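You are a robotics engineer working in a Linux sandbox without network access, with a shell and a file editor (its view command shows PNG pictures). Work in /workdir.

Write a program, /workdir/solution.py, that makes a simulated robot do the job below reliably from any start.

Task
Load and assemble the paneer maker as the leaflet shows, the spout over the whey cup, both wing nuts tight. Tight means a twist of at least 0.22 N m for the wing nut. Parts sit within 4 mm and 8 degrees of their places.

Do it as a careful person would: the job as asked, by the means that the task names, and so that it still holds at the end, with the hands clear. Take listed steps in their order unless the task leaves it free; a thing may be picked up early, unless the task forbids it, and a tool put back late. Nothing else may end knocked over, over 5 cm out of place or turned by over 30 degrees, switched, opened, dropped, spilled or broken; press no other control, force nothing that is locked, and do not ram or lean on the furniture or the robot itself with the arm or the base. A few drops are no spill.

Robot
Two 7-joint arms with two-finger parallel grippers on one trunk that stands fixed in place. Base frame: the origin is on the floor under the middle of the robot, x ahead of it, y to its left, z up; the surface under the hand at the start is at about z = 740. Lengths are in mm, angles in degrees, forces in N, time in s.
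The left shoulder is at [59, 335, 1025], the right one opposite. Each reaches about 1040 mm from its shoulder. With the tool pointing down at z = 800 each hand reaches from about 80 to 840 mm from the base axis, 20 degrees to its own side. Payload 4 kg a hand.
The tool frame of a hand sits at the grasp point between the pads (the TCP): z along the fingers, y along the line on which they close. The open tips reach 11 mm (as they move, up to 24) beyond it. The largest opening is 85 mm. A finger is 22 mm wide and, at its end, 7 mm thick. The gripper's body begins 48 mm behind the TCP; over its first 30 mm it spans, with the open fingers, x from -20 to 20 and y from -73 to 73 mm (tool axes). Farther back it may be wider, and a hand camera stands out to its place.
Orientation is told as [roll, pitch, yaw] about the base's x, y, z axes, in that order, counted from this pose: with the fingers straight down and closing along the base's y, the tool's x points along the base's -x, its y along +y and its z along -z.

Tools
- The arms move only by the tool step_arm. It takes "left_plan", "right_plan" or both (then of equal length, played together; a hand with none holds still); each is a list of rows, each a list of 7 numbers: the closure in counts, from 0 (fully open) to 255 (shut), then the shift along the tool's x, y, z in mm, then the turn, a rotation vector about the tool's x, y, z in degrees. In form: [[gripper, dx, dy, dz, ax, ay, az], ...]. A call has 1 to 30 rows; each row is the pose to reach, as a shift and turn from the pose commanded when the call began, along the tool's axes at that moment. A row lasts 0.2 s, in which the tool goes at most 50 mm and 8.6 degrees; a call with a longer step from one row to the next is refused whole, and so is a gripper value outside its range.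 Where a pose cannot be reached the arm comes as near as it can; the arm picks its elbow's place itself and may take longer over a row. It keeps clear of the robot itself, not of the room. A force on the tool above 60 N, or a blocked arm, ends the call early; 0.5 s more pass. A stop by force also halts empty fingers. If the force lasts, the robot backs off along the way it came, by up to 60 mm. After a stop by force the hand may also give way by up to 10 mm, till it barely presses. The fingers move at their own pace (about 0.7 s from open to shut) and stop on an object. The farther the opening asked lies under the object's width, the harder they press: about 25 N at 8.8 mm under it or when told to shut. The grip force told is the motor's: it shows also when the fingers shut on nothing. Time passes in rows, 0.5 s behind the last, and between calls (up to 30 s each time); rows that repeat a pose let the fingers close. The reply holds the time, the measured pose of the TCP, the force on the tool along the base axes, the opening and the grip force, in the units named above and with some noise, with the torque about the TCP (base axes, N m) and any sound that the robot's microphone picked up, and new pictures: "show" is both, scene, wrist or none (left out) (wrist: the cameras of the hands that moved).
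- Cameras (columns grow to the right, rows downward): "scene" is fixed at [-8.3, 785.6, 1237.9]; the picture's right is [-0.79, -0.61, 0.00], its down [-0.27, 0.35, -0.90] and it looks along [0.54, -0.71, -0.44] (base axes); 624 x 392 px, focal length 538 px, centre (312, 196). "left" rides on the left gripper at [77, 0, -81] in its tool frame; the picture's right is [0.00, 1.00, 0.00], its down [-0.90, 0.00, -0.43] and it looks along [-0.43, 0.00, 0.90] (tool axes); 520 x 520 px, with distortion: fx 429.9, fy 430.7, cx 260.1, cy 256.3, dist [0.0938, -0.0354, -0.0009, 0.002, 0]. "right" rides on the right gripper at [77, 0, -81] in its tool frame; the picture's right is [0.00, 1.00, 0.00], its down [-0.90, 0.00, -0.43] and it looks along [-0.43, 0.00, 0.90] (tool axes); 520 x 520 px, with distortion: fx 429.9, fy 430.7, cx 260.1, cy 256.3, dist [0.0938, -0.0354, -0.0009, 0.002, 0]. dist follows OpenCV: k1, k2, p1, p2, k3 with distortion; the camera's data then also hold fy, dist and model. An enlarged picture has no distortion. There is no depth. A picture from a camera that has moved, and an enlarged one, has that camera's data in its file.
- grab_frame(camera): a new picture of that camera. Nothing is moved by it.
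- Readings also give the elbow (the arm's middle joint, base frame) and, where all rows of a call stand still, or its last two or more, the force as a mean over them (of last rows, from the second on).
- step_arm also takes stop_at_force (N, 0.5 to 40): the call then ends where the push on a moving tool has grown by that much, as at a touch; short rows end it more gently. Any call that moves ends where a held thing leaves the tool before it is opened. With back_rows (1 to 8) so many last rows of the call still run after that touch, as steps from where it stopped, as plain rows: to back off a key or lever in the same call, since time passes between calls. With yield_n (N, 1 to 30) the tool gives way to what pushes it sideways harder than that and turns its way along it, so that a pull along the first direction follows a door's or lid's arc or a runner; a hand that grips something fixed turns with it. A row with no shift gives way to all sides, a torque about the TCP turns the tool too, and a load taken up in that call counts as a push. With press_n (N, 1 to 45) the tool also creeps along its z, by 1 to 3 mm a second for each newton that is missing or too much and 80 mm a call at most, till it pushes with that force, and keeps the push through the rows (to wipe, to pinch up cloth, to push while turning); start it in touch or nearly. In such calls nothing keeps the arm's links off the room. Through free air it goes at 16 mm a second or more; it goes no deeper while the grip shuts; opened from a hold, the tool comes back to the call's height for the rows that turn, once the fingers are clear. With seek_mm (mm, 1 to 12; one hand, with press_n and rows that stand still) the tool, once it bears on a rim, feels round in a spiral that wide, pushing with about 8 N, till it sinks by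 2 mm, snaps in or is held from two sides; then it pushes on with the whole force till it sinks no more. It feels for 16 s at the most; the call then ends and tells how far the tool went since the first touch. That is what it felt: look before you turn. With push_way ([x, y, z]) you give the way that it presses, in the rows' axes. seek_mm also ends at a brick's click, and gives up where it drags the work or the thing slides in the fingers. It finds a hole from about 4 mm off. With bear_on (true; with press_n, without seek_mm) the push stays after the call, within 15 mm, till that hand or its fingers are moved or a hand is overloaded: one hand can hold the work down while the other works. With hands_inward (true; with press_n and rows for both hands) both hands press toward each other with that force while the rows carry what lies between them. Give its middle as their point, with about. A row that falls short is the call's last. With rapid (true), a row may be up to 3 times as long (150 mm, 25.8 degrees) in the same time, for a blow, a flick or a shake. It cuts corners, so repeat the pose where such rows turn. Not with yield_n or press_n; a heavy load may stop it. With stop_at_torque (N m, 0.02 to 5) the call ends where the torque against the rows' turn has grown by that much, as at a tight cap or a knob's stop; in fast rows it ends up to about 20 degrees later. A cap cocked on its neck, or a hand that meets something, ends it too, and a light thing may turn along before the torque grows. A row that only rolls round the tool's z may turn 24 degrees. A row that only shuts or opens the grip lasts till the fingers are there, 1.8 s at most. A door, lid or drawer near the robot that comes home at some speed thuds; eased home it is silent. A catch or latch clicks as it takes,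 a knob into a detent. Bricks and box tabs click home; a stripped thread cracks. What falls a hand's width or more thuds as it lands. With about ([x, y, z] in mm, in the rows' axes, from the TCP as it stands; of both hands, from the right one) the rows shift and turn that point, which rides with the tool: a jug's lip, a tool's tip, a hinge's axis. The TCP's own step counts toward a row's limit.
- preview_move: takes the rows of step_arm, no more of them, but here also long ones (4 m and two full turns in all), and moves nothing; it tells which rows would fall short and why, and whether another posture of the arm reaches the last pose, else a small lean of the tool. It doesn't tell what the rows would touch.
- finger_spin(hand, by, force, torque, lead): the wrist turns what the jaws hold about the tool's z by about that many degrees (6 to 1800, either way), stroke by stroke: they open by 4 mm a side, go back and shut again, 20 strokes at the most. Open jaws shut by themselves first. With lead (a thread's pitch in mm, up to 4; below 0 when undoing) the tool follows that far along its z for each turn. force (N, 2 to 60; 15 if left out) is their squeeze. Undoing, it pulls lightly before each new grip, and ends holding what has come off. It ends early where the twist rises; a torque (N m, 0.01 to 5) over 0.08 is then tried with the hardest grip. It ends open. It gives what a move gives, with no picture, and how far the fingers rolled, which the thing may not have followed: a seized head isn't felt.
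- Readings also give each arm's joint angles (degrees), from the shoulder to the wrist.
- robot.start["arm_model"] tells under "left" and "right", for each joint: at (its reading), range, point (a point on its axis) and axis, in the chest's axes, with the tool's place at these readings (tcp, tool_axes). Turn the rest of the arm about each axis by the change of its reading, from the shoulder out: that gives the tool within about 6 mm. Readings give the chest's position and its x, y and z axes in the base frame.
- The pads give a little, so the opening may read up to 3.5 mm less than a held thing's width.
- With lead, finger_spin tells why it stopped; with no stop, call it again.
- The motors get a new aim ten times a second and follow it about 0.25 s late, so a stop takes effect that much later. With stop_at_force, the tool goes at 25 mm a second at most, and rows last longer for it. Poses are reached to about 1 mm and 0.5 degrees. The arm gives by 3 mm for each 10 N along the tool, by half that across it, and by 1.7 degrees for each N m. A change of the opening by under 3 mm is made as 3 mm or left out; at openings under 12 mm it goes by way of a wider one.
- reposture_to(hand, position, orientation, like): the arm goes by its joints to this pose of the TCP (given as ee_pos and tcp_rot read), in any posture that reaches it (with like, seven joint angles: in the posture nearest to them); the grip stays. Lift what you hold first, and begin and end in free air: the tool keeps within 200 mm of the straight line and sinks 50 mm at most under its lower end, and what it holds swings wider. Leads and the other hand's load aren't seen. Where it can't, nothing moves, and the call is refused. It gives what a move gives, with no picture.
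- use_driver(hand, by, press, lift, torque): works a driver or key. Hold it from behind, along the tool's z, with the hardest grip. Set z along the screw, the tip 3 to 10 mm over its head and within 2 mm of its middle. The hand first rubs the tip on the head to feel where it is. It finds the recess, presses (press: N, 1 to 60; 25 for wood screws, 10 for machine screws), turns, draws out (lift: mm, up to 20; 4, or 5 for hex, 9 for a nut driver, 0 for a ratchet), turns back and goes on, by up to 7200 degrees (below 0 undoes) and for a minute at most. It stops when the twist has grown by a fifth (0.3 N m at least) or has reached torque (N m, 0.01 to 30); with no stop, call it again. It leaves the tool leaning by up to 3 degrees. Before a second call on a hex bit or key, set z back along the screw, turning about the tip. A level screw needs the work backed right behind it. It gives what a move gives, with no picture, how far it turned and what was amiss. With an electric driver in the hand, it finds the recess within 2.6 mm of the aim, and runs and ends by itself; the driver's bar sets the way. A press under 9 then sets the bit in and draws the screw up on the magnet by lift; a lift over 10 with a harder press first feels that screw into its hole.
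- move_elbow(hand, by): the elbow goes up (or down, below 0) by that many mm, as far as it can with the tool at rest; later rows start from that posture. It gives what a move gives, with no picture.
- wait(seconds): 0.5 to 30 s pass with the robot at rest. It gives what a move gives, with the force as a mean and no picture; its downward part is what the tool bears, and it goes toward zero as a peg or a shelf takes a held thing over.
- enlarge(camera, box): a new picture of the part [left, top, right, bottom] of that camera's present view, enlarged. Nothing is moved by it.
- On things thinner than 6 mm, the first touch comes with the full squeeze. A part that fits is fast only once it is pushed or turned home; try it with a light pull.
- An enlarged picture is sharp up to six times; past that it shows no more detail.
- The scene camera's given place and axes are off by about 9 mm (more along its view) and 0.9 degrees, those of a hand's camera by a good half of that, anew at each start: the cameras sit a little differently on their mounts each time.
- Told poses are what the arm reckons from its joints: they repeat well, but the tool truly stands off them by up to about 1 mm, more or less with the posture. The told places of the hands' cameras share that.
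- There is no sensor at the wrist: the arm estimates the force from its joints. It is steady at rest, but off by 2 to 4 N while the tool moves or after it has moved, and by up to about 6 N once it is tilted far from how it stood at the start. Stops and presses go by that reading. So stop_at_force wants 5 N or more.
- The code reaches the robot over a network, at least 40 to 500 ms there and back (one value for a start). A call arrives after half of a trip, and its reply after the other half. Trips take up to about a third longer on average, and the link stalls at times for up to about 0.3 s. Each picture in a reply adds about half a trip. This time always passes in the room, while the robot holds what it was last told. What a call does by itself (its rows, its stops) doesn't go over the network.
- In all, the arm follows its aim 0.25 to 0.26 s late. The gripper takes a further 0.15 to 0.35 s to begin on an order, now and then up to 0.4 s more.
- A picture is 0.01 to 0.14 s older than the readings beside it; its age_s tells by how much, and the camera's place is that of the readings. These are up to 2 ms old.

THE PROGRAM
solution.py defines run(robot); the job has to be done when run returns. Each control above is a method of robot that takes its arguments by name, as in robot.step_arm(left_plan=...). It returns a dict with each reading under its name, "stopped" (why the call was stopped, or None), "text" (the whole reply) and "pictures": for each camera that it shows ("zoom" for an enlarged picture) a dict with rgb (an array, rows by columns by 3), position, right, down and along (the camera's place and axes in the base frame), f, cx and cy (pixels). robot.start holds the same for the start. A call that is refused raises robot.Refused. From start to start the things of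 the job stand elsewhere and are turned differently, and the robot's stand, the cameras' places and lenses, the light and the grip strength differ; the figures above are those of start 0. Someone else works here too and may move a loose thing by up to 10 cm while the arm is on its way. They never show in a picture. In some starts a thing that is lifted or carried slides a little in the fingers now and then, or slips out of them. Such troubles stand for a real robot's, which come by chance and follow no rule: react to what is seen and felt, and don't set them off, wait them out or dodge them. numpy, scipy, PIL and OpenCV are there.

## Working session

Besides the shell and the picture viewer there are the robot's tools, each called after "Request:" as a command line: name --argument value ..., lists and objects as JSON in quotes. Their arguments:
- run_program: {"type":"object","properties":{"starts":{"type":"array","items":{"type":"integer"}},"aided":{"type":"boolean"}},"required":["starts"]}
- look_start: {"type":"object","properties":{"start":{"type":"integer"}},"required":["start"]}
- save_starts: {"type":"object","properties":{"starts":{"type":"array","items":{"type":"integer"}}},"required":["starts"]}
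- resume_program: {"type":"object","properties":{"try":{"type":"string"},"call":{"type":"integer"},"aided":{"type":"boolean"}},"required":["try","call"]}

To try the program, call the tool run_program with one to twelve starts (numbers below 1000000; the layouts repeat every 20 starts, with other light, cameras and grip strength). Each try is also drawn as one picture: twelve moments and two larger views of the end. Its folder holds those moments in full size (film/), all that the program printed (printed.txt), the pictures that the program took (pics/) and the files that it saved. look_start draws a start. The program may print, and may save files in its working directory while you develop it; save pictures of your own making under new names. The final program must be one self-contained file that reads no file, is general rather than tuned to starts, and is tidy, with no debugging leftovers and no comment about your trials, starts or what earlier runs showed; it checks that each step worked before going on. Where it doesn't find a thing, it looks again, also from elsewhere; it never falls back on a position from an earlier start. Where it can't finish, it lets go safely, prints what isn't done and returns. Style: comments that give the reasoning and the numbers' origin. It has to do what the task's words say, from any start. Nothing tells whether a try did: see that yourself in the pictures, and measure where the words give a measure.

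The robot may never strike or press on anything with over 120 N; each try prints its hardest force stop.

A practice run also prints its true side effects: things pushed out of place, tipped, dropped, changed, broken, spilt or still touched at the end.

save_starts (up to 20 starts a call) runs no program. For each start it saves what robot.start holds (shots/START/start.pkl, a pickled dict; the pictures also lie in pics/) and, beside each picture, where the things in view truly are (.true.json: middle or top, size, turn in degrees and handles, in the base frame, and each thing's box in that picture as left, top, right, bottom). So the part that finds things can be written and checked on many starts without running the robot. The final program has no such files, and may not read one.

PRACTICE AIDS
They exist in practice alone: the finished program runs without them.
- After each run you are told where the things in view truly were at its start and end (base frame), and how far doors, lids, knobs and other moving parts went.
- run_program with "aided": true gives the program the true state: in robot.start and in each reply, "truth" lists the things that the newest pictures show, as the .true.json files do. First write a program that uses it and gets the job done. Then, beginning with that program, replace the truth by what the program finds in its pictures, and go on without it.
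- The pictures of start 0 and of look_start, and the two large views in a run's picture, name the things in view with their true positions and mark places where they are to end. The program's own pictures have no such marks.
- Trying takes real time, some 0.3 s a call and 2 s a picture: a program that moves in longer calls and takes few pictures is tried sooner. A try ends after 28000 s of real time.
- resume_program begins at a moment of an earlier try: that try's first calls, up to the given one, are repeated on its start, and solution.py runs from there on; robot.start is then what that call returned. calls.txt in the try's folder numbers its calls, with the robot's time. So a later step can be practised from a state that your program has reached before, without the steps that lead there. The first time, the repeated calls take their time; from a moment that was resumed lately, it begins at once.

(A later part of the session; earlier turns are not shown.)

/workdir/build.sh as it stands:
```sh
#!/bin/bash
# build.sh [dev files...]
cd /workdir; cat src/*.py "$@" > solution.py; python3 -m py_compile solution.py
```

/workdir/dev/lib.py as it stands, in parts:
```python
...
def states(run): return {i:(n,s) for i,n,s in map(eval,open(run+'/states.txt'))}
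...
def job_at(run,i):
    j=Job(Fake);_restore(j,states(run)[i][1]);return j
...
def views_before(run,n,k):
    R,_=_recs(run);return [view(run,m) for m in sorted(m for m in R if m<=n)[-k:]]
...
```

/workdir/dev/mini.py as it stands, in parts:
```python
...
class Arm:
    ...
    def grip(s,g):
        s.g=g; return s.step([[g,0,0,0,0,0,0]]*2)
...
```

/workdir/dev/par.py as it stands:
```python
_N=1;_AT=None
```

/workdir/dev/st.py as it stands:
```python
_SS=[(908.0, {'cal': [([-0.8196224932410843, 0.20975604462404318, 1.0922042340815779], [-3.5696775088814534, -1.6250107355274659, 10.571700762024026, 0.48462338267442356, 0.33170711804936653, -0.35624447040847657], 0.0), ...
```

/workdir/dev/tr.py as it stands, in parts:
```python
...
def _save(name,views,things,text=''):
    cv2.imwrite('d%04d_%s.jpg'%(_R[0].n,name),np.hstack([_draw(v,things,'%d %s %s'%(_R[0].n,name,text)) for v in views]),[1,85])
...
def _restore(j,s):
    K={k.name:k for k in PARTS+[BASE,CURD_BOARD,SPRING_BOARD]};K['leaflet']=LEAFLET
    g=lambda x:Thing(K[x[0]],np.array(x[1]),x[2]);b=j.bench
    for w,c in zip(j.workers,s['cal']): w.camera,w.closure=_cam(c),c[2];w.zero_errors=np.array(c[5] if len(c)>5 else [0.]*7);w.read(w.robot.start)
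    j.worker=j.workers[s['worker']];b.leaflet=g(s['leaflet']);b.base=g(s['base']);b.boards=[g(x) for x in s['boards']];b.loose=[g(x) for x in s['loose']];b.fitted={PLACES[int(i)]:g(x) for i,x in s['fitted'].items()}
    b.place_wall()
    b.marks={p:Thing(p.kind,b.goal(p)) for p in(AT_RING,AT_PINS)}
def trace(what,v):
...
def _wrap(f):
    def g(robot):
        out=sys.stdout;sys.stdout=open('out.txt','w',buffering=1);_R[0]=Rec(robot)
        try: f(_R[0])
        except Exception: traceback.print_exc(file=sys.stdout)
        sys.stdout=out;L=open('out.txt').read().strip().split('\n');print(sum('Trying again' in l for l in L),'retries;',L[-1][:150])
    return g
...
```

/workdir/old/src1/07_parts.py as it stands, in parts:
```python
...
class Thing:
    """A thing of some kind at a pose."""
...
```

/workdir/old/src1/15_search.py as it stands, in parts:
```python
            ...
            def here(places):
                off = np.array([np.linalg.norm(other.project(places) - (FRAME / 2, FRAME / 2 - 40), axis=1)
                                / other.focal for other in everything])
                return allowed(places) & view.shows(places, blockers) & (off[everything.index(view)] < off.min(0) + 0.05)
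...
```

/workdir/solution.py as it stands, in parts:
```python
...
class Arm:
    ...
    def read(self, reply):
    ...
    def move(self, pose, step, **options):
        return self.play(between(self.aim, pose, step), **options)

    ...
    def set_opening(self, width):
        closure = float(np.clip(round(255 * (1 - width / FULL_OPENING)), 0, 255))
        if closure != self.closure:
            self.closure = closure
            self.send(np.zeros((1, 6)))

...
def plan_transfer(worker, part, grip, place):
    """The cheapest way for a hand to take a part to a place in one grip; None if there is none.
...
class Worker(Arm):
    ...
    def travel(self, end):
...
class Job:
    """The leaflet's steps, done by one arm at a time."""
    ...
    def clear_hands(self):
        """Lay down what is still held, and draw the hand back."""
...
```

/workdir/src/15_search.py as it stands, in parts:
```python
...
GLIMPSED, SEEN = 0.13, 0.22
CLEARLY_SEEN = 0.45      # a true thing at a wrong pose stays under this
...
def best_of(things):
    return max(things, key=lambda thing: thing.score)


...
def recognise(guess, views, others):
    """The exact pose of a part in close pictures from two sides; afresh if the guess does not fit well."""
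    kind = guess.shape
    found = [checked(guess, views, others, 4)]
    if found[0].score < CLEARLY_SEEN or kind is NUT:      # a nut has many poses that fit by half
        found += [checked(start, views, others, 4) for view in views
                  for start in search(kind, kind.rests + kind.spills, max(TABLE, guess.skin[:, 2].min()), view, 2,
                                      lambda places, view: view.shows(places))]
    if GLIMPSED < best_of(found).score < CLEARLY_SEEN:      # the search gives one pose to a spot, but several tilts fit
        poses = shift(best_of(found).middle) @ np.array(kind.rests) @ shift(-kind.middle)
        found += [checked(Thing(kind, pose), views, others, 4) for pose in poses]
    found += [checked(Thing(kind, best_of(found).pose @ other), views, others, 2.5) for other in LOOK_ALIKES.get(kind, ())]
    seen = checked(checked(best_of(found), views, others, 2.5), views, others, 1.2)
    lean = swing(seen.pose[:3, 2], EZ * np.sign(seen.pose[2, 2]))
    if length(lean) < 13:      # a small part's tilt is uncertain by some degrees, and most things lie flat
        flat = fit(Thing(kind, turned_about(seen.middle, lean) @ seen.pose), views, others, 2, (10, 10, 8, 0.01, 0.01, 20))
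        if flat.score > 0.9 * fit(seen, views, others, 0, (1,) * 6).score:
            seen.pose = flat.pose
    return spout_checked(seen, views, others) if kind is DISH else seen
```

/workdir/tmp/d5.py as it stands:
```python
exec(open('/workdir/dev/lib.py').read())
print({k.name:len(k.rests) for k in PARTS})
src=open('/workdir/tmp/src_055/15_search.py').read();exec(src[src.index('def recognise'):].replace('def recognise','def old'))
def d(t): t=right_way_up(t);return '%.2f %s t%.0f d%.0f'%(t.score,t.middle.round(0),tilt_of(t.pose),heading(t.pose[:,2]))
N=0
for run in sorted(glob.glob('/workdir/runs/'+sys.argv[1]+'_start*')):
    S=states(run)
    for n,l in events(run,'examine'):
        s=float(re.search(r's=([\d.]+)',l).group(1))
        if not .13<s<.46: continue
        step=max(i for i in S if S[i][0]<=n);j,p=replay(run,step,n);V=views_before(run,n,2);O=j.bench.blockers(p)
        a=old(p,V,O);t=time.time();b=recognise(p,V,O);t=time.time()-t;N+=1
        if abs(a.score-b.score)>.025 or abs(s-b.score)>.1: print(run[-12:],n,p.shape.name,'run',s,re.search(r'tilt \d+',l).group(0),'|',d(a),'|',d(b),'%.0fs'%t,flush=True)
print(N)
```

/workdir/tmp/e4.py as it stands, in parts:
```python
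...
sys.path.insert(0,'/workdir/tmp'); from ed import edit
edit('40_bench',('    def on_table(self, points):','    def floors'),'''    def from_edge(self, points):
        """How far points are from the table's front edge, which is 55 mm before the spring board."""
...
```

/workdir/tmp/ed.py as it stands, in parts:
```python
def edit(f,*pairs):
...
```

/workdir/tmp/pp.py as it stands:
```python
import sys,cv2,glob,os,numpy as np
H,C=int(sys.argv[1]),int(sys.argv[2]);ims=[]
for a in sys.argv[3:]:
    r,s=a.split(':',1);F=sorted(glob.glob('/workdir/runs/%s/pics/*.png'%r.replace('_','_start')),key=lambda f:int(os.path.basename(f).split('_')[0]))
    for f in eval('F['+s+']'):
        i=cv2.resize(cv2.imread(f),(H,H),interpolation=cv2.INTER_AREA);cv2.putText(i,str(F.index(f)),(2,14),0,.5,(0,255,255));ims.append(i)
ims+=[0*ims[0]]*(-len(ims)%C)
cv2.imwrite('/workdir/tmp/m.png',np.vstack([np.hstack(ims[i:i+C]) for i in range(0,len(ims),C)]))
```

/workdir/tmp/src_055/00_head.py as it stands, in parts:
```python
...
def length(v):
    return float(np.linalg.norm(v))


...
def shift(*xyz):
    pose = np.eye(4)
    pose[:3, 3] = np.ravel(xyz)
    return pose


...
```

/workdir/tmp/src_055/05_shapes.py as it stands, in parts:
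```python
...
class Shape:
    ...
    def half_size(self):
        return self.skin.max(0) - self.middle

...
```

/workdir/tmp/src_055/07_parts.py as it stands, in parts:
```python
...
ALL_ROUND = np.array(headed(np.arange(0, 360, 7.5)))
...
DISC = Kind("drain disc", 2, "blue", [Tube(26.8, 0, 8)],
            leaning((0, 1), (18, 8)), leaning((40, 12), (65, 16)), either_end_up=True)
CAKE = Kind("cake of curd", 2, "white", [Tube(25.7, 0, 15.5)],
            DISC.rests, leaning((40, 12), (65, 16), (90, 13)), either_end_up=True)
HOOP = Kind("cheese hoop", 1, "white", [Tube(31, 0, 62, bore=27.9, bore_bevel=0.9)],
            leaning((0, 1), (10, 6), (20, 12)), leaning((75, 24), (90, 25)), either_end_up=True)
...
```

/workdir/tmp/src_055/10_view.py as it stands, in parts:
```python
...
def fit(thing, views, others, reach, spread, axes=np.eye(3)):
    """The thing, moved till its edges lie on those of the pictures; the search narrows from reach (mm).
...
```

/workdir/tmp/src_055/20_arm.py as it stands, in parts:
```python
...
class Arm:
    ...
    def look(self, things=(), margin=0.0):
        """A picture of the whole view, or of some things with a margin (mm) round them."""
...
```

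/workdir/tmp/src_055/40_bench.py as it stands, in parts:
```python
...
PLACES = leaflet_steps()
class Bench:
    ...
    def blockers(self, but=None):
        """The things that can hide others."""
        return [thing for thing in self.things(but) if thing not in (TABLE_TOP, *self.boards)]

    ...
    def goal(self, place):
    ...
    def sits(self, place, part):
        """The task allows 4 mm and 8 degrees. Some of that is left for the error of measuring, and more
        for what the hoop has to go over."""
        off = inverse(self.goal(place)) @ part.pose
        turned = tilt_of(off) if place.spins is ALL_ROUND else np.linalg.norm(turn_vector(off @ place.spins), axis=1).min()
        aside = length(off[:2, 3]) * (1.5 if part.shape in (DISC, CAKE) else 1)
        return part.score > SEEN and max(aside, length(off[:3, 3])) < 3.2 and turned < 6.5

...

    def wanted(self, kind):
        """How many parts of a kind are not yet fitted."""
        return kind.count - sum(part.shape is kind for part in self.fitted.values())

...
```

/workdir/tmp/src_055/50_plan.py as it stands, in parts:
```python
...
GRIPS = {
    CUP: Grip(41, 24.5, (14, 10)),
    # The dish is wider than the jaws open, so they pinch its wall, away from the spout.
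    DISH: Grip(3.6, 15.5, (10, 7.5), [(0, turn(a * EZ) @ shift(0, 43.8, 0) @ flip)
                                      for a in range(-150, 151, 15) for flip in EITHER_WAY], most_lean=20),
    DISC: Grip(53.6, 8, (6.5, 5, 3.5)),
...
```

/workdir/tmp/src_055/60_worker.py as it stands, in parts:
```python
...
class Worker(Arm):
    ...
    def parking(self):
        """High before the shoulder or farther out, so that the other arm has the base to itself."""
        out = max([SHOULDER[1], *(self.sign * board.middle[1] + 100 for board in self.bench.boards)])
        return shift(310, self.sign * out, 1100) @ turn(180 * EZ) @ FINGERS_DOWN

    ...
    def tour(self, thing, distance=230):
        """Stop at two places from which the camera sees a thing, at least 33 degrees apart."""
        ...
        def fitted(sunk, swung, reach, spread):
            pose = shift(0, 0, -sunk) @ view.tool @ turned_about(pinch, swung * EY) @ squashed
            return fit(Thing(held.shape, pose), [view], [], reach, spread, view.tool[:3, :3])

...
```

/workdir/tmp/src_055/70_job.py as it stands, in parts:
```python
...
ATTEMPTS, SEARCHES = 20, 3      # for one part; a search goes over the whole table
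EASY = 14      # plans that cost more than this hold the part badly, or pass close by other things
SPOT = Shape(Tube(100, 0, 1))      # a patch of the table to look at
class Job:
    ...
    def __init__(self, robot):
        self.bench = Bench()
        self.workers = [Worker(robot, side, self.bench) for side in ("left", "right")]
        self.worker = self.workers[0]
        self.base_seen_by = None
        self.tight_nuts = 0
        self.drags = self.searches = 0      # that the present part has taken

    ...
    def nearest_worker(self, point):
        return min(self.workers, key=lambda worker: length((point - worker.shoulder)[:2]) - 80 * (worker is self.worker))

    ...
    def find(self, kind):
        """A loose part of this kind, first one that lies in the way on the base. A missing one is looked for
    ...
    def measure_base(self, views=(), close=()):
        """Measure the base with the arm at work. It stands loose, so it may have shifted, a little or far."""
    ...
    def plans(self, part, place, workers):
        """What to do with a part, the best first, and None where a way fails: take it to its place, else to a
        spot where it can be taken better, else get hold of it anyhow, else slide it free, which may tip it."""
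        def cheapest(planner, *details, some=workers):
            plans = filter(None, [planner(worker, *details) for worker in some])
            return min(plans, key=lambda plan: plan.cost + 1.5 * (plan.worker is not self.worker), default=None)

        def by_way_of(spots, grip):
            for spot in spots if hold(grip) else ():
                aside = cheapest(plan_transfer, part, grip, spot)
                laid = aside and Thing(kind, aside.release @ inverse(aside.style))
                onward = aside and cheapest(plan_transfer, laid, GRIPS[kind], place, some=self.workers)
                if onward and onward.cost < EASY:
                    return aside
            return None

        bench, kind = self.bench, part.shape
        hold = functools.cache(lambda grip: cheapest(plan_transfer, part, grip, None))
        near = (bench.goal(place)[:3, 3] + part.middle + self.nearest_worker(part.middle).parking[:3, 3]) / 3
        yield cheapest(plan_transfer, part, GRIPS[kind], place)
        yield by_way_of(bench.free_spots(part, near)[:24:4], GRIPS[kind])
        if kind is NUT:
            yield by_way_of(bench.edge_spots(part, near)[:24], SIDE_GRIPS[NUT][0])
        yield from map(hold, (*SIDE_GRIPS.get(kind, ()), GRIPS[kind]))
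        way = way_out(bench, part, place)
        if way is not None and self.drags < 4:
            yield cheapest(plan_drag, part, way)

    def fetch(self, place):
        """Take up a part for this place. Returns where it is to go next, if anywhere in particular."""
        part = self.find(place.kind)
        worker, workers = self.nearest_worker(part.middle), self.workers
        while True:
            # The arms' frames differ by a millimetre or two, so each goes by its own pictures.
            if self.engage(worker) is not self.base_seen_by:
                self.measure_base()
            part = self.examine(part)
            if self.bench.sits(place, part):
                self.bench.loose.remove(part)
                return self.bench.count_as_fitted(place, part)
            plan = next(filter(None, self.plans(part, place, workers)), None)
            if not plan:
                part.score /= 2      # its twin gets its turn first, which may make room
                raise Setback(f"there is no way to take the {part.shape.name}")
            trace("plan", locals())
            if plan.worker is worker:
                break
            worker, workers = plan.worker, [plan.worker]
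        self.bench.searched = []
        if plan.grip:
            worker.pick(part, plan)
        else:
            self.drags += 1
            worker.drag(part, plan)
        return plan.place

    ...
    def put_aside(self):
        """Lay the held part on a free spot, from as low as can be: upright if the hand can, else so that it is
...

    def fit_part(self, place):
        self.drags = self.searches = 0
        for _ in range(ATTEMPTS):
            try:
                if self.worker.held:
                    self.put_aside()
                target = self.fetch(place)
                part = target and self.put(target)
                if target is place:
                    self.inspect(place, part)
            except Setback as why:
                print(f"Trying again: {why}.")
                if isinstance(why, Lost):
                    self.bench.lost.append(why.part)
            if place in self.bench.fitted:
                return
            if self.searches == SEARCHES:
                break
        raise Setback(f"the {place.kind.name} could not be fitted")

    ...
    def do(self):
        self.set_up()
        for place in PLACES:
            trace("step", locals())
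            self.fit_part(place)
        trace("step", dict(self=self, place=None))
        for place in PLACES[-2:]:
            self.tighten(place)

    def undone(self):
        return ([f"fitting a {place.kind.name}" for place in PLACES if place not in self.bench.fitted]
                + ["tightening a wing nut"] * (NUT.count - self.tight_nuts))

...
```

```bash
cd /workdir && pkill -f tmp/d5.py; cat > tmp/e1.py <<'E'
import sys; sys.path.insert(0,'/workdir/tmp'); from ed import edit
edit('15_search',
'''    if GLIMPSED < best_of(found).score < CLEARLY_SEEN:      # the search gives one pose to a spot, but several tilts fit
        poses = shift(best_of(found).middle) @ np.array(kind.rests) @ shift(-kind.middle)
''','''    # The search gives one pose to a spot, but a round outline fits at more than one tilt.
    if kind.twins is ALL_ROUND and SEEN < best_of(found).score < CLEARLY_SEEN:
        poses = shift(best_of(found).middle) @ np.array(kind.rests + kind.spills) @ shift(-kind.middle)
''')
edit('40_bench',
'''    def wanted(self, kind):
''','''    def open_stack(self):
        """The places of the discs and cakes that are stacked, as long as no hoop holds them together."""
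        return [place for place in self.fitted if place.kind in (DISC, CAKE) and self.wanted(HOOP)]

    def top_of_heap(self, part):
        """The topmost loose part that lies on this one, or else the part itself."""
        for other in self.loose:
            off = other.middle - part.middle
            if off[2] > 6 and length(off[:2]) < part.shape.half_size[:2].min():
                return self.top_of_heap(other)
        return part

    def wanted(self, kind):
''')
edit('70_job',
'''EASY = 14 ''','''RESTACKINGS = 3
EASY = 14 ''',
'''        self.tight_nuts = 0
''','''        self.tight_nuts = self.restackings = 0
''',
'''        near = (bench.goal(place)[:3, 3] + part.middle + self.nearest_worker(part.middle).parking[:3, 3]) / 3
        yield cheapest(plan_transfer, part, GRIPS[kind], place)
''','''        yield cheapest(plan_transfer, part, GRIPS[kind], place)
        if not place:
            return
        near = (bench.goal(place)[:3, 3] + part.middle + self.nearest_worker(part.middle).parking[:3, 3]) / 3
''',
'''        """Take up a part for this place. Returns where it is to go next, if anywhere in particular."""
        part = self.find(place.kind)
''','''        """Take up a part for this place, or what lies on it. Returns where it is to go next, if anywhere in particular."""
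        needed = self.find(place.kind)
        part = self.bench.top_of_heap(needed)
        place = place if part is needed else None
''',
'''            if self.bench.sits(place, part):
''','''            if place and self.bench.sits(place, part):
''',
'''    def fit_part(self, place):
        self.drags = self.searches = 0
        for _ in range(ATTEMPTS):
            try:
                if self.worker.held:
                    self.put_aside()
''','''    def stack_upset(self):
        """Look at the open stack from aside. A layer that has been pushed off counts as loose again, with those on it."""
        def as_seen(part):
            here, *others = (fit(Thing(part.shape, shift(way) @ part.pose), close, bench.blockers(part), 3.5,
                                 (5, 5, 0.5, 0.01, 0.01, 0.01)) for way in ways)
            return best_of(others) if best_of(others).score > 1.3 * here.score + GLIMPSED else here

        bench, worker = self.bench, self.worker
        places = bench.open_stack()
        if not places or self.restackings == RESTACKINGS:
            return False
        layers = [bench.fitted[place] for place in places]
        wide, close = zip(*[(worker.look(), worker.look(layers, 25)) for _ in worker.tour(layers[0])])
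        self.measure_base(wide, close)
        ways = sorted(itertools.product(range(-15, 16, 5), range(-15, 16, 5), [0]), key=length)
        seen = [as_seen(layer) for layer in layers]
        trace("stack", locals())
        for index, (old, new) in enumerate(zip(layers, seen)):
            if new.score > SEEN and length((new.middle - old.middle)[:2]) > 2.5 and not bench.sits(places[index], new):
                print(f"Stacking again: the {old.shape.name} has been pushed aside.")
                self.restackings += 1
                bench.loose += seen[index:]
                for place in places[index:]:
                    del bench.fitted[place]
                return True
        return False

    def fit_part(self, place):
        """Get a part into this place, unless an earlier step turns out to be undone."""
        self.drags = self.searches = 0
        for again in range(ATTEMPTS):
            try:
                if self.worker.held:
                    self.put_aside()
                if (again or place.kind is HOOP) and self.stack_upset():
                    return
''',
'''        for place in PLACES:
            trace("step", locals())
''','''        while len(self.bench.fitted) < len(PLACES):
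            place = PLACES[len(self.bench.fitted)]
            trace("step", locals())
''')
E
grep -q stack_upset src/70_job.py || python3 tmp/e1.py; cat dev/tr.py; cat tmp/mkmulti.sh; grep -n "twins" src/07_parts.py
```

```text
# ======== DEV trace
import sys,traceback,os
_R=[None];_n=[0]
def _draw(v,things,text=''):
    im=np.ascontiguousarray(v.rgb[:,:,::-1])
    for t in things:
        P,_=t.shape.edges(carry(inverse(t.pose),v.eye));P=carry(t.pose,P)
        for u in v.project(P):
            if (abs(u)<3000).all(): cv2.circle(im,tuple((u*16).astype(int)),18,(255,0,255),-1,cv2.LINE_AA,4)
    cv2.putText(im,text,(3,20),0,.7,(0,255,255),2);return im
def _save(name,views,things,text=''):
    cv2.imwrite('d%04d_%s.jpg'%(_R[0].n,name),np.hstack([_draw(v,things,'%d %s %s'%(_R[0].n,name,text)) for v in views]),[1,85])
def _t(t): return '%s s=%.2f %s tilt %.0f'%(getattr(t.shape,'name','tip'),t.score,t.middle.round(1),tilt_of(t.pose))
def _state(j):
    b=j.bench;f=lambda t:(getattr(t.shape,'name','leaflet'),t.pose.tolist(),t.score)
    return dict(cal=[(w.camera.offset.tolist(),np.r_[w.camera.error[:3,3],turn_vector(w.camera.error)].tolist(),w.closure,(inverse(MOUNT)@w.camera.mount)[:3,3].tolist(),w.camera.cast[:2].tolist(),w.zero_errors.tolist()) for w in j.workers],worker=j.workers.index(j.worker),leaflet=f(b.leaflet),base=f(b.base),boards=[f(t) for t in b.boards],loose=[f(t) for t in b.loose],fitted={PLACES.index(p):f(t) for p,t in b.fitted.items()})
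def _cam(c): return Camera(c[0],(c[3] if isinstance(c[3],list) else (0,0,c[3])) if len(c)>3 else (0,0,0),np.array(c[1]),c[4] if len(c)>3 else (0,0))
def _restore(j,s):
    K={k.name:k for k in PARTS+[BASE,CURD_BOARD,SPRING_BOARD]};K['leaflet']=LEAFLET
    g=lambda x:Thing(K[x[0]],np.array(x[1]),x[2]);b=j.bench
    for w,c in zip(j.workers,s['cal']): w.camera,w.closure=_cam(c),c[2];w.zero_errors=np.array(c[5] if len(c)>5 else [0.]*7);w.read(w.robot.start)
    j.worker=j.workers[s['worker']];b.leaflet=g(s['leaflet']);b.base=g(s['base']);b.boards=[g(x) for x in s['boards']];b.loose=[g(x) for x in s['loose']];b.fitted={PLACES[int(i)]:g(x) for i,x in s['fitted'].items()}
    b.place_wall()
    b.marks={p:Thing(p.kind,b.goal(p)) for p in(AT_RING,AT_PINS)}
def trace(what,v):
    R=_R[0]
    if R is None: return
    s=v.get('self');P=lambda *a:print('[%d t%.0f c%.0f]'%(R.n,R.t,time.process_time()),what,*a)
    if what=='fixture': P(*[_t(t) for t in v['found'][:2]])
    elif what=='survey':
        P(v['middle'].round());[print('    ',_t(t),'gap %.1f'%t.gap(s.bench.firm)) for t in s.bench.loose if t.shape in v['kinds']];_save('survey',v['views'],s.bench.loose+s.bench.boards)
    elif what=='examine': t=v['seen'];P(_t(t),'moved',t.middle-v['part'].middle,'gap %.1f'%t.gap(s.bench.firm));_save(what,v['views'],[t],'%.2f'%t.score)
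    elif what=='base':
        t=v['seen'];d=inverse(s.bench.base.pose)@t.pose;P(s.worker.side,'s=%.2f'%t.score,t.pose[:3,3],'moved',d[:3,3],'%.2f'%heading(d[:,0]))
        if v['views']:_save(what,v['views'],[t],'%.2f'%t.score)
    elif what=='plan' and not v['plan'].grip: p=v['plan'];P(p.worker.side,'cost %.1f'%p.cost,'DRAG',(p.release-p.grasp)[:3,3],'tilt %.0f'%(180-tilt_of(p.grasp)))
    elif what=='plan':
        p=v['plan'];P(p.worker.side,'cost %.1f'%p.cost,'ANYHOW' if not p.place else 'direct' if p.place.on_base else 'ASIDE','side%d'%p.grip.ask*(p.grip not in GRIPS.values()),'H',inverse(p.style)[:3,3],'lean %.0f'%(180-tilt_of(p.style)),'tilts %.0f %.0f'%(180-tilt_of(p.grasp),180-tilt_of(p.release)),'sweep',p.sweep)
    elif what=='pregrasp': t=v['seen'];P('s=%.2f'%t.score,t.middle-v['part'].middle,'q',s.joints.round());_save(what,[v['view']],[t],'%.2f'%t.score)
    elif what=='grip': P('left %.1f'%v['left'],'w',s.opening,'g',s.squeeze,'miss',(s.pose-v['grasp'])[:3,3],'F',s.force)
    elif what=='hold':
        t=v['seen'];T=v['view'].tool;a,b=v['squashed'],inverse(T)@t.pose
        P(t.shape.name,'s=%.2f'%t.score,'d',carry(b,t.shape.middle)-carry(a,t.shape.middle),'r',turn_vector(b@inverse(a)));_save(what,[v['view']],[t],'%.2f'%t.score)
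    elif what=='goal':
        t=v['seen'];P('s=',*['%.2f'%x.score for x in t],'d(tool)',turn((heading(s.worker.pose[:,1])+90)*EZ)[:3,:3].T@v['moved'],'q',s.worker.joints.round());_save(what,v['views'],t+s.worker.load(s.worker.pose))
    elif what=='mark': P('s=%.2f'%v['seen'].score,'moved',v['seen'].middle-v['mark'].middle,'at',(inverse(s.bench.base.pose)@v['seen'].pose)[:3,3])
    elif what=='lower': P(v['nudge'],'left %.1f'%v['left'],'of',v['entry'],'miss',(s.pose-v['release'])[:3,3],'F',s.force,(s.stopped or '')[:18])
    elif what=='inspect': t=v['seen'];P(t.shape.name,'s=%.2f'%t.score,'off',(inverse(s.bench.goal(v['place']))@t.pose)[:3,3],'tilt %.1f'%tilt_of(t.pose));_save(what,v['close'],[t],'%.2f'%t.score)
    elif what=='nut': t=v['nut'];P('s=%.2f'%t.score,t.pose[:3,3]-TABLE*EZ,'h %.0f'%heading(t.pose[:,0]),v['worker'].joints[[2,6]]);_save(what,[v['view']],[t])
    elif what=='step':
        i=PLACES.index(v['place']) if v['place'] else len(PLACES);P('=====',i,v['place'] and v['place'].kind.name)
        open('states.txt','a').write(repr((i,R.n,_state(s)))+'\n')
    else: P(v.get('note'))
    if what=='pic': _save(v['name'],v['views'],v['things'])
_run=run
def _wrap(f):
    def g(robot):
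        out=sys.stdout;sys.stdout=open('out.txt','w',buffering=1);_R[0]=Rec(robot)
        try: f(_R[0])
        except Exception: traceback.print_exc(file=sys.stdout)
        sys.stdout=out;L=open('out.txt').read().strip().split('\n');print(sum('Trying again' in l for l in L),'retries;',L[-1][:150])
    return g
run=_wrap(_run)
#!/bin/bash
# mkmulti.sh run:step ... -> dev/st.py holding several states, picked by the arms' pose at the resumed call
cd /workdir; python3 - "$@" <<'P'
import sys,re,numpy as np
out=[]
for a in sys.argv[1:]:
    r,k=a.split(':');i,n,s=[x for x in map(eval,open(f'runs/{r}/states.txt')) if x[0]==int(k)][-1]
    t=[float(l.split()[1]) for l in open(f'runs/{r}/calls.txt') if l.split()[0]==str(n-2)][0];out.append((t,s));print(r,n,t)
open('dev/st.py','w').write('_SS='+repr(out)+'\n')
P
32:    spills: those that it can have after a fall. twins: the turns after which it looks the same."""
34:    def __init__(self, name, count, colour, solids, rests, spills=(), twins=ALL_ROUND, either_end_up=False):
37:        self.twins, self.either_end_up = twins, either_end_up
```

```bash
cd /workdir && python3 - <<'E'
s=open('dev/tr.py').read()
if "what=='stack'" not in s:
    s=s.replace("    elif what=='nut':","    elif what=='stack': P(*['%.2f %s'%(b.score,(b.middle-a.middle).round(1)) for a,b in zip(v['layers'],v['seen'])]);_save(what,v['close'],v['seen'])\n    elif what=='nut':")
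    open('dev/tr.py','w').write(s)
E
cat > dev/x9.py <<'E'
def _x(robot):
    k=min(range(len(_SS)),key=lambda i:abs(_SS[i][0]-robot.start["t"]))
    j=Job(robot);_restore(j,_SS[k][1]);b=j.bench;w=j.worker
    j.stack_upset();j.stack_upset()
    i,d=_SHOVE[k];pl=PLACES[i];keep=dict(b.fitted)
    p=b.fitted.pop(pl);b.loose.append(p)
    P=plan_transfer(w,p,GRIPS[p.shape],None)
    w.set_opening(P.grip.width+2*P.sweep);w.travel(P.grasp@shift(0,0,-70));w.move(P.grasp,4);w.set_opening(P.grip.ask)
    w.move(shift(*d,0.5)@w.aim,1.5);w.set_opening(64);w.move(shift(0,0,70)@w.aim,8)
    b.loose.remove(p);b.fitted=keep;print('SHOVED',i,d)
    while len(b.fitted)<7:
        place=PLACES[len(b.fitted)];trace("step",dict(self=j,place=place));j.fit_part(place)
    j.clear_hands();print('done')
run=_wrap(_x)
E
echo '_SHOVE=[(4,(6,-6)),(2,(-4,3)),(4,(0,3.2)),(5,(-7,0))]' > dev/par.py
tmp/mkmulti.sh 048_start259:6 048_start255:6 054_start326:6 048_start264:6; ./build.sh dev/rec.py dev/tr.py dev/st.py dev/par.py dev/x9.py; python3 -m py_compile solution.py
```

```text
048_start259 250 566.9
048_start255 244 455.6
054_start326 274 543.7
048_start264 233 432.8
```

Request:
resume_program --try "048_start259" --call 248

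```text
start 259: the program ran to its end; ended at 944 s after 161 calls; force stops 0; side effects: none; picture: runs/056_start259/film.png
truly, at the start (base frame, mm): paneer maker base middle [538.0, -50.0, 846.0], turned 83.0 degrees; drip dish middle [608.0, 387.0, 758.0], turned -14.0 degrees; whey cup middle [505.0, -329.0, 762.0], turned -173.0 degrees; drain disc middle [411.0, 361.0, 754.0], turned 139.0 degrees; cake of curd middle [372.0, 134.0, 755.0], turned 31.0 degrees; drain disc middle [404.0, 280.0, 754.0], turned 9.0 degrees; cake of curd middle [659.0, 240.0, 756.0], turned 128.0 degrees; cheese hoop middle [599.0, 141.0, 778.0], turned 3.0 degrees; follower middle [502.0, 219.0, 768.0], turned 18.0 degrees; press bar middle [662.0, -397.0, 756.0], turned -106.0 degrees; spring seat middle [518.0, -388.0, 754.0], turned -161.0 degrees; press spring middle [542.0, -230.0, 765.0], turned -134.0 degrees; thick washer middle [561.0, -352.0, 752.0], turned -174.0 degrees; spring seat middle [363.0, -390.0, 744.0], turned -6.0 degrees; press spring middle [366.0, -218.0, 755.0], turned -159.0 degrees; thick washer middle [443.0, -287.0, 752.0], turned 154.0 degrees
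truly, at the end (base frame, mm): paneer maker base middle [538.0, -50.0, 846.0], turned 83.0 degrees; drip dish middle [525.0, -49.0, 798.0], turned 82.0 degrees; whey cup middle [596.0, -58.0, 774.0], turned -142.0 degrees; drain disc middle [514.0, -47.0, 822.0], turned 93.0 degrees; drain disc middle [514.0, -47.0, 798.0], turned 63.0 degrees; cake of curd middle [514.0, -46.0, 834.0], turned 89.0 degrees; cheese hoop middle [514.0, -46.0, 825.0], turned -8.0 degrees; follower middle [502.0, 219.0, 768.0], turned 18.0 degrees; press bar middle [662.0, -397.0, 756.0], turned -106.0 degrees; spring seat middle [518.0, -388.0, 754.0], turned -161.0 degrees; spring seat middle [363.0, -390.0, 744.0], turned -6.0 degrees; press spring middle [366.0, -218.0, 755.0], turned -159.0 degrees; thick washer middle [443.0, -287.0, 752.0], turned 154.0 degrees; wing nut middle [384.0, -313.0, 758.0], turned 20.0 degrees; wing nut middle [437.0, -403.0, 760.0], turned -90.0 degrees; curd board middle [505.0, 272.0, 745.0], turned -82.0 degrees
0 retries; done
```

Request:
resume_program --try "048_start255" --call 242

```text
start 255: the program ran to its end; ended at 468 s after 12 calls; force stops 0; side effects: none; picture: runs/057_start255/film.png
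truly, at the start (base frame, mm): paneer maker base middle [597.0, 6.0, 846.0], turned -15.0 degrees; drip dish middle [707.0, 342.0, 758.0], turned -94.0 degrees; whey cup middle [589.0, -381.0, 762.0], turned 166.0 degrees; drain disc middle [469.0, 406.0, 754.0], turned -29.0 degrees; cake of curd middle [564.0, 410.0, 758.0], turned 126.0 degrees; drain disc middle [433.0, 209.0, 754.0], turned -31.0 degrees; cake of curd middle [545.0, 294.0, 758.0], turned -92.0 degrees; cheese hoop middle [666.0, 234.0, 781.0], turned -96.0 degrees; follower middle [538.0, 221.0, 768.0], turned 107.0 degrees; press bar middle [709.0, -389.0, 757.0], turned 127.0 degrees; spring seat middle [505.0, -233.0, 754.0], turned -38.0 degrees; press spring middle [549.0, -244.0, 765.0], turned 159.0 degrees; thick washer middle [617.0, -227.0, 752.0], turned 122.0 degrees; spring seat middle [540.0, -310.0, 754.0], turned 105.0 degrees; press spring middle [516.0, -364.0, 765.0], turned 72.0 degrees; thick washer middle [589.0, -274.0, 752.0], turned -88.0 degrees
truly, at the end (base frame, mm): paneer maker base middle [597.0, 6.0, 846.0], turned -15.0 degrees; drip dish middle [600.0, 19.0, 798.0], turned -16.0 degrees; whey cup middle [582.0, -51.0, 774.0], turned -120.0 degrees; drain disc middle [603.0, 30.0, 822.0], turned -82.0 degrees; cake of curd middle [603.0, 30.0, 810.0], turned 57.0 degrees; drain disc middle [603.0, 30.0, 798.0], turned 30.0 degrees; cake of curd middle [603.0, 30.0, 834.0], turned 175.0 degrees; cheese hoop middle [666.0, 234.0, 781.0], turned -96.0 degrees; follower middle [538.0, 221.0, 768.0], turned 107.0 degrees; press bar middle [709.0, -389.0, 757.0], turned 127.0 degrees; spring seat middle [505.0, -233.0, 754.0], turned -38.0 degrees; press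 spring middle [549.0, -244.0, 765.0], turned 159.0 degrees; thick washer middle [617.0, -227.0, 752.0], turned 122.0 degrees; spring seat middle [540.0, -310.0, 754.0], turned 105.0 degrees; press spring middle [516.0, -364.0, 765.0], turned 72.0 degrees; thick washer middle [589.0, -274.0, 752.0], turned -88.0 degrees
0 retries; AttributeError: 'NoneType' object has no attribute 'grip'
```

```bash
cd /workdir; grep -Ev "\] (mark|pregrasp|hold|grip)" runs/056_start259/out.txt | sed -E 's/ +/ /g; s/ q \[.*//' | cut -c1-150; grep stack runs/057_start255/out.txt | sed -E 's/ +/ /g'; python3 - <<'E'
import cv2,glob,numpy as np
F=sorted(glob.glob('/workdir/runs/05[67]_start25?/d*_stack.jpg'))
I=[cv2.resize(cv2.imread(f),(700,350)) for f in F][:6];I+=[0*I[0]]*(len(I)%2)
cv2.imwrite('/workdir/tmp/m.png',np.vstack([np.hstack(I[i:i+2]) for i in range(0,len(I),2)]))
E
```

```text
[6 t574 c1] base left s=0.48 [537.97 -49.59 739.99] moved [ 0.11 -0.03 -0. ] -0.02
[6 t574 c6] stack 0.75 [ 0. -0. -0.1] 0.63 [0.6 0.3 0.4] 0.82 [ 0.1 -0. -0.2] 0.56 [ 0.2 -0.1 -0.5]
[12 t585 c6] base left s=0.50 [538.1 -49.66 739.99] moved [-0.05 -0.14 -0. ] -0.05
[12 t585 c10] stack 0.77 [-0.1 0. -0.1] 0.75 [0.5 0.3 0.4] 0.82 [ 0. -0. -0.2] 0.56 [ 0. -0.1 -0.4]
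SHOVED 4 (6, -6)
[19 t608 c11] step ===== 6 cheese hoop
[26 t617 c11] base left s=0.51 [537.93 -49.66 739.99] moved [-0.02 0.17 0. ] 0.05
[26 t617 c16] stack 0.49 [ 0.2 -0. -0.2] 0.27 [ 2.9 0.6 -0.1] 0.60 [ 6.3 -5.4 0.1] 0.59 [ 6.1 -5.4 -0.4]
Stacking again: the cake of curd has been pushed aside.
[26 t617 c16] step ===== 3 cake of curd
[30 t627 c16] examine cake of curd s=0.57 [520.6 -51.6 832.7] tilt 0 moved [ 0.06 -0.1 -0.06] gap 21.7
[30 t627 c44] plan left cost 2.6 ANYHOW H [-0. 0. 26.07] lean 0 tilts 0 0 sweep 6.0
[42 t680 c44] lower (0, 0) left 0.0 of 2 miss [-0.22 0.16 0.32] F [ 2.2 0.6 -1.5] 
[51 t695 c44] base left s=0.51 [538.06 -49.64 740. ] moved [ 0.03 -0.13 0. ] -0.07
[51 t695 c46] stack 0.75 [-0. 0.1 0.2]
[55 t707 c46] examine drain disc s=0.87 [520.2 -51.2 821.3] tilt 0 moved [-0.35 0.06 -0.3 ] gap 14.9
[55 t707 c69] plan left cost 3.4 ANYHOW H [ 0.96 0. 23.1 ] lean 10 tilts 10 10 sweep 6.0
[66 t754 c70] lower (0, 0) left 0.0 of 2 miss [-0.5 0.37 0.57] F [-0.3 0. -1.5] 
[75 t768 c70] base left s=0.48 [538.11 -49.67 739.99] moved [-0.02 -0.05 -0. ] 0.11
[75 t768 c71] stack 0.79 [ 0.1 0.1 -0.7]
[79 t775 c73] examine cake of curd s=0.49 [514.3 -45.5 808.8] tilt 3 moved [-3.12 -0.96 -0.27] gap -1.2
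[79 t775 c73] step ===== 4 drain disc
[83 t785 c74] examine drain disc s=0.91 [592.4 243.9 753.8] tilt 0 moved [ 0.39 0.13 -0.23] gap -0.2
[83 t785 c75] plan left cost 0.0 direct H [-0. 0. 21.68] lean 0 tilts 0 0 sweep 6.0
[92 t806 c75] goal s= 0.86 d(tool) [-0.24 0.09 0. ]
[94 t810 c75] lower (0, 0) left 0.0 of 2 miss [-0.92 -0.39 0.69] F [-0.4 0.6 -0.7] 
[103 t821 c75] base left s=0.56 [537.9 -49.64 739.99] moved [0. 0.2 0. ] -0.03
[103 t821 c76] inspect drain disc s=0.87 off [-0.01 0.28 -0.18] tilt 0.0
[103 t821 c76] step ===== 5 cake of curd
[107 t830 c76] examine cake of curd s=0.64 [528.3 315.7 757.2] tilt 0 moved [ 0.35 0.3 -0.51] gap -0.5
[107 t830 c77] plan left cost 0.1 direct H [-0. 0. 24.57] lean 0 tilts 0 0 sweep 6.0
[117 t852 c77] goal s= 0.75 0.81 d(tool) [ 0.07 0.2 -0.12]
[119 t856 c77] lower (0, 0) left 0.0 of 2 miss [-0.32 0.3 -0.2 ] F [ 1.3 -0.4 -1.4] 
[128 t867 c77] base left s=0.55 [538.22 -49.56 740. ] moved [ 0.12 -0.3 0. ] -0.01
[128 t867 c78] inspect cake of curd s=0.60 off [ 0.32 -0.58 -0.51] tilt 0.0
[128 t867 c78] step ===== 6 cheese hoop
[136 t883 c78] base left s=0.52 [538.2 -49.72 740. ] moved [-0.16 -0. -0. ] -0.04
[136 t883 c83] stack 0.76 [-0.1 0. 0.1] 0.73 [1.2 0.5 0.3] 0.81 [-0. 0. -0.] 0.60 [-0.2 0.1 -0.3]
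[140 t896 c83] examine cheese hoop s=0.61 [599.2 141.4 777. ] tilt 14 moved [-0.04 -0.09 -1.76] gap -0.4
[140 t896 c83] plan left cost 0.1 direct H [-0. 0. 60.3] lean 0 tilts 14 0 sweep 6.0
[148 t916 c83] goal s= 0.60 0.68 d(tool) [-0.51 0.11 0.03]
[151 t926 c84] lower (0, 0) left 0.0 of 48 miss [0.1 0.21 0.1 ] F [ 1.6 -0.1 -0.5] 
[160 t939 c84] base left s=0.53 [538.17 -49.63 740. ] moved [ 0.08 0.04 -0. ] 0.03
[160 t939 c84] inspect cheese hoop s=0.60 off [ 0.5 -0.06 0.15] tilt 0.0
done
[6 t460 c5] stack 0.57 [-0.3 -0.1 0.3] 0.74 [-0.3 -0.3 0.6] 0.69 [-0.3 -0.2 0.2] 0.46 [-0.3 -0.1 -1. ]
[12 t468 c10] stack 0.61 [-0.4 0.1 0.3] 0.80 [-0.4 -0.3 0.9] 0.74 [-0.4 0.1 0.1] 0.45 [-0.4 -0. -1. ]
```

View /workdir/tmp/m.png

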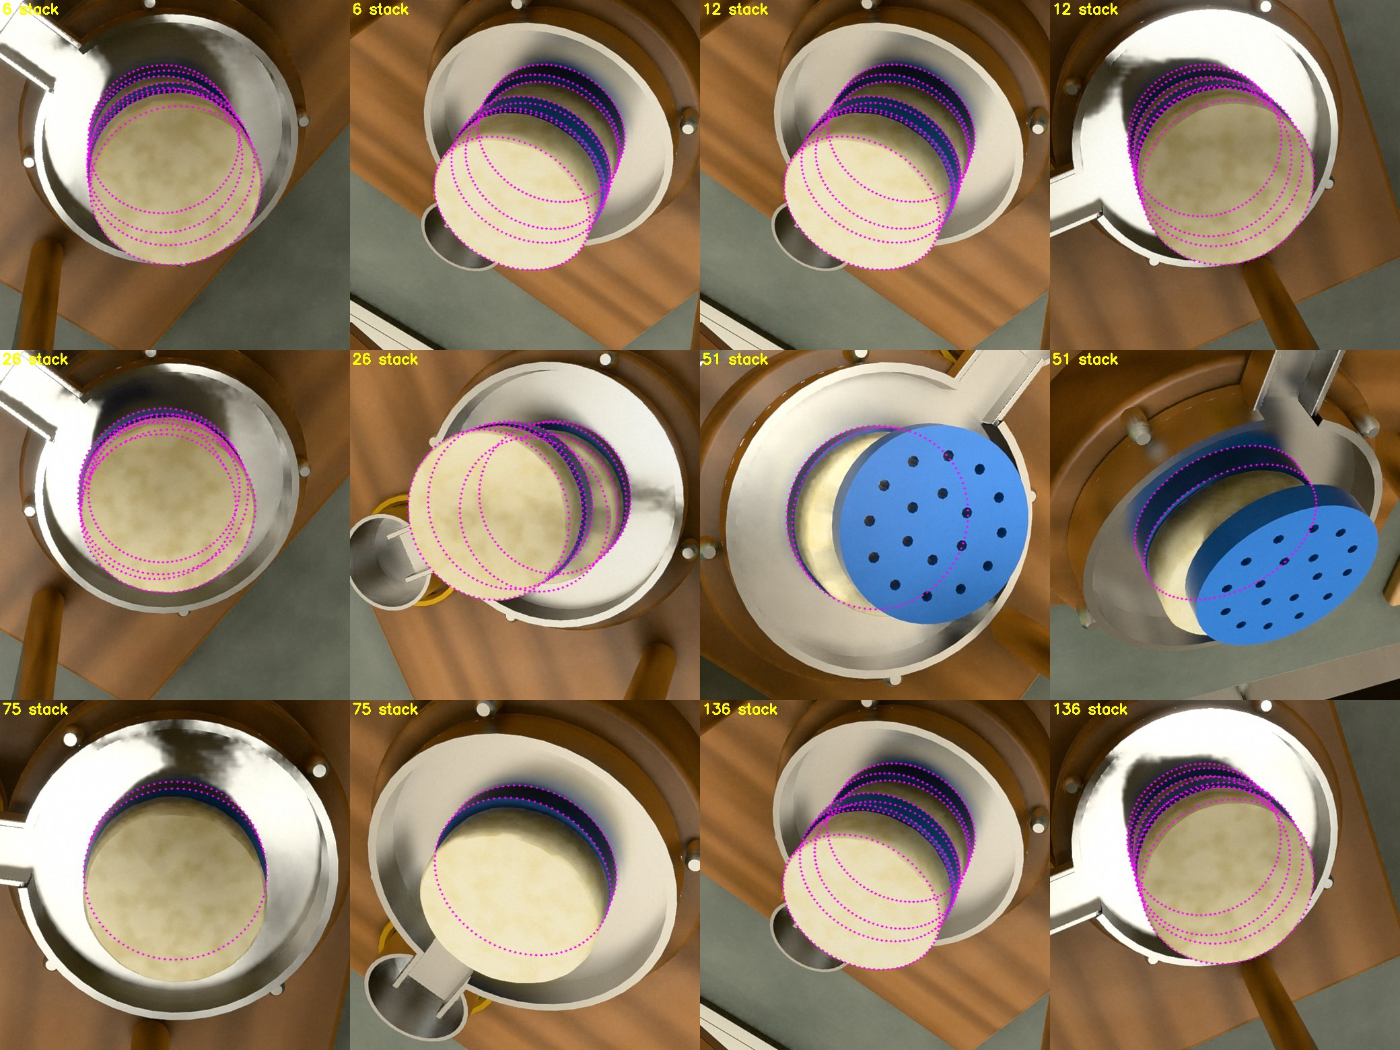

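```bash
cd /workdir && export OMP_NUM_THREADS=1 OPENBLAS_NUM_THREADS=1 && cat > tmp/e1.py <<'E'
import sys; sys.path.insert(0,'/workdir/tmp'); from ed import edit
edit('70_job',
'''        def as_seen(part):
            here, *others = (fit(Thing(part.shape, shift(way) @ part.pose), close, bench.blockers(part), 3.5,
                                 (5, 5, 0.5, 0.01, 0.01, 0.01)) for way in ways)
            return best_of(others) if best_of(others).score > 1.3 * here.score + GLIMPSED else here

''','',
'''        ways = sorted(itertools.product(range(-15, 16, 5), range(-15, 16, 5), [0]), key=length)
        seen = [as_seen(layer) for layer in layers]
''','''        seen = layers_seen(layers, close, [thing for thing in bench.blockers() if thing not in layers])
''',
'''        for index, (old, new) in enumerate(zip(layers, seen)):
''','''        for index, (old, new) in enumerate(zip(layers, seen)):
            # Two looks at a layer that has not moved differ by less than 2.5 mm.
''')
open('/workdir/src/15_search.py','a').write('''

def layers_seen(layers, views, others):
    """The layers of a stack, each where it has slid to. The top one comes first, as it hides some of the next."""
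    ways = sorted(itertools.product(range(-15, 16, 5), range(-15, 16, 5), [0]), key=length)
    seen = []
    for layer in reversed(layers):
        here, *aside = (fit(Thing(layer.shape, shift(way) @ layer.pose), views, others + seen, 3.5,
                            (5, 5, 0.5, 0.01, 0.01, 0.01)) for way in ways)
        # The rims of the other layers fit by half, so a place aside has to be clearly better.
        seen.insert(0, best_of(aside) if best_of(aside).score > 1.3 * here.score + GLIMPSED else here)
    return seen
''')
E
grep -q layers_seen src/70_job.py || python3 tmp/e1.py
cat > tmp/d6.py <<'E'
exec(open('/workdir/dev/lib.py').read())
for run in sorted(glob.glob('/workdir/runs/'+sys.argv[1]+'_start*')):
    S=states(run);o=[]
    for step in (4,5,6):
        if step not in S: continue
        j=job_at(run,step);b=j.bench;L=[b.fitted[p] for p in b.open_stack()];V=views_before(run,S[step][0],4)[1::2]
        s=layers_seen(L,V,[t for t in b.blockers() if t not in L])
        d=max((length((x.middle-y.middle)[:2]),i,x.score) for i,(x,y) in enumerate(zip(s,L)) if x.score>SEEN)
        o.append('%.1f(%d %.2f)'%d)
    print(run[-12:],*o,flush=True)
E
(timeout 500 python3 tmp/d6.py 047 > tmp/a.txt 2>&1 &); timeout 500 python3 tmp/d6.py 048 > tmp/b.txt 2>&1; sleep 15; cat tmp/a.txt tmp/b.txt
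```

```text
047_start240 0.1(0 0.67) 0.5(1 0.72) 0.4(1 0.64)
047_start241 0.2(0 0.70) 0.2(1 0.78) 0.5(1 0.74)
047_start242 0.1(0 0.82) 0.2(0 0.68) 0.2(2 0.78)
047_start243 0.5(0 0.70) 0.3(0 0.67) 0.5(0 0.64)
047_start244 0.1(0 0.64) 0.4(0 0.71) 0.5(1 0.65)
047_start245 0.2(1 0.59) 1.1(0 0.43) 0.3(1 0.80)
047_start246 0.2(0 0.83) 0.2(1 0.83) 0.4(0 0.73)
047_start247 0.2(0 0.65) 0.6(1 0.79) 0.5(1 0.75)
047_start248 0.5(0 0.78) 0.6(0 0.65) 0.5(0 0.73)
047_start249 0.2(0 0.73) 0.4(0 0.63) 0.4(0 0.59)
047_start250 0.0(0 0.76) 0.4(1 0.71) 0.3(1 0.76)
047_start251 0.3(0 0.76) 0.3(1 0.80) 0.2(1 0.75)
048_start252 0.1(0 0.79) 0.2(0 0.74) 0.3(2 0.64)
048_start253 0.2(1 0.48) 0.9(1 0.60) 0.3(2 0.66)
048_start254 0.3(0 0.78) 0.3(0 0.81) 0.3(0 0.76)
048_start255 0.5(1 0.47) 0.3(1 0.72) 0.6(2 0.54)
048_start256 0.2(0 0.79) 0.9(1 0.63) 0.5(1 0.87)
048_start257 0.4(0 0.75) 1.3(0 0.65) 1.2(0 0.76)
048_start258 0.6(0 0.76) 0.6(0 0.63) 0.5(0 0.74)
048_start259 0.1(1 0.36) 0.7(1 0.62) 0.5(1 0.58)
048_start261 0.1(0 0.81) 0.1(1 0.80) 0.2(2 0.82)
048_start264 0.6(0 0.72) 1.3(1 0.62) 2.1(0 0.33)
048_start266 0.6(0 0.66) 0.6(1 0.48) 0.6(1 0.56)
048_start267 0.1(0 0.78) 0.3(1 0.77) 0.1(1 0.78)
```

```bash
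cd /workdir && n=0; for d in runs/0{30,34,41,42,43,47,48,49,50,54,55}_start*; do f=$d/out.txt; [ -f $f ] || f=$d/printed.txt; [ -f $f ] && { n=$((n+1)); grep -h "not in the fingers" $f; }; done | sort | uniq -c | sort -rn; ls -d runs/0{30,34,41,42,43,47,48,49,50,54,55}_start* | wc -l; cat tmp/fe.py | head -30
```

```text
     22 Trying again: the wing nut is not in the fingers.
     11 Trying again: the thick washer is not in the fingers.
      8 Trying again: the press bar is not in the fingers.
      8 Trying again: the cake of curd is not in the fingers.
      6 Trying again: the spring seat is not in the fingers.
      5 Trying again: the drip dish is not in the fingers.
      3 Trying again: the whey cup is not in the fingers.
      3 Trying again: the press spring is not in the fingers.
      3 Trying again: the follower is not in the fingers.
      3 Trying again: the cheese hoop is not in the fingers.
      1 Trying again: the drain disc is not in the fingers.
102
import re,glob,sys
for d in sorted(sum((glob.glob('/workdir/runs/'+a+'*') for a in sys.argv[1:]),[])):
    C={}
    try: L=open(d+'/calls_full.txt').readlines();O=open(d+'/out.txt').readlines()
    except: continue
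    for l in L:
        m=re.search(r"^## (\d+) .*_plan': \(\d+, \[(\d+).*gripper_width: ([-\d.]+).*gripper_force: ([-\d.]+)",l)
        if m: C[int(m[1])]=(m[2],float(m[3]),float(m[4]),'held thing' in l)
    n=0;g=0
    for l in O:
        m=re.search(r'^\[(\d+) ',l)
        if m: n=int(m[1])
        if 'grip left' in l: g=n
        if 'not in the fingers' in l:
            s=''
            for i in sorted(x for x in C if x>=g):
                if C[i][0]!=C[g][0]: break
                s+=' %.0f/%.0f%s'%(C[i][1],C[i][2],'!'*C[i][3])
            print(d.split('/')[-1].replace('start',''),l.split('the ')[1][:-11][-6:],s)
```

```bash
cd /workdir && python3 tmp/fe.py 030 034 041 042 043 047 048 050 054 | grep -i "nut\|is " | grep -v "^$" | awk '{print}' | grep -E "nut" | cut -c1-110; for d in runs/0{49,55}_start*; do c=$(grep -c "wing nut is not in the" $d/printed.txt); [ $c -gt 0 ] && echo $d $c; done; python3 - <<'E'
import glob,os
F=sorted(glob.glob('/workdir/runs/055_start338/pics/*.png'),key=lambda f:int(os.path.basename(f).split('_')[0]));print(len(F))
E
python3 tmp/pp.py 150 10 055_338:205:255
```

```text
030_63 ng nut  40/35 40/35 28/0! 28/0
034_93 ng nut  18/20 18/20 13/0! 13/0
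041_108 ng nut  18/21 18/20 18/20 12/0! 12/0
041_131 ng nut  18/20 18/20 18/20 13/0! 13/0
041_134 ng nut  18/18 18/18 13/0! 13/0
041_134 ng nut  40/34 40/34 29/0! 29/0
043_228 ng nut  39/23 39/22 29/0! 29/0
043_230 ng nut  18/25 18/25 13/0! 13/0
047_246 ng nut  18/20 18/20 13/0! 13/0
048_252 ng nut  40/20 40/21 29/0! 29/0
048_255 ng nut  18/20 13/0! 13/0
048_256 ng nut  40/30 40/31 28/0! 28/0
048_257 ng nut  18/18 12/0! 12/0
048_266 ng nut  18/18 18/17 13/0! 13/0
048_266 ng nut  40/31 28/0! 28/0
050_303 ng nut  40/22 40/22 29/0! 29/0 29/0 29/0
054_326 ng nut  40/44 40/44 28/0! 28/0
runs/049_start300 1
runs/049_start309 1
runs/055_start335 1
runs/055_start338 2
444
```

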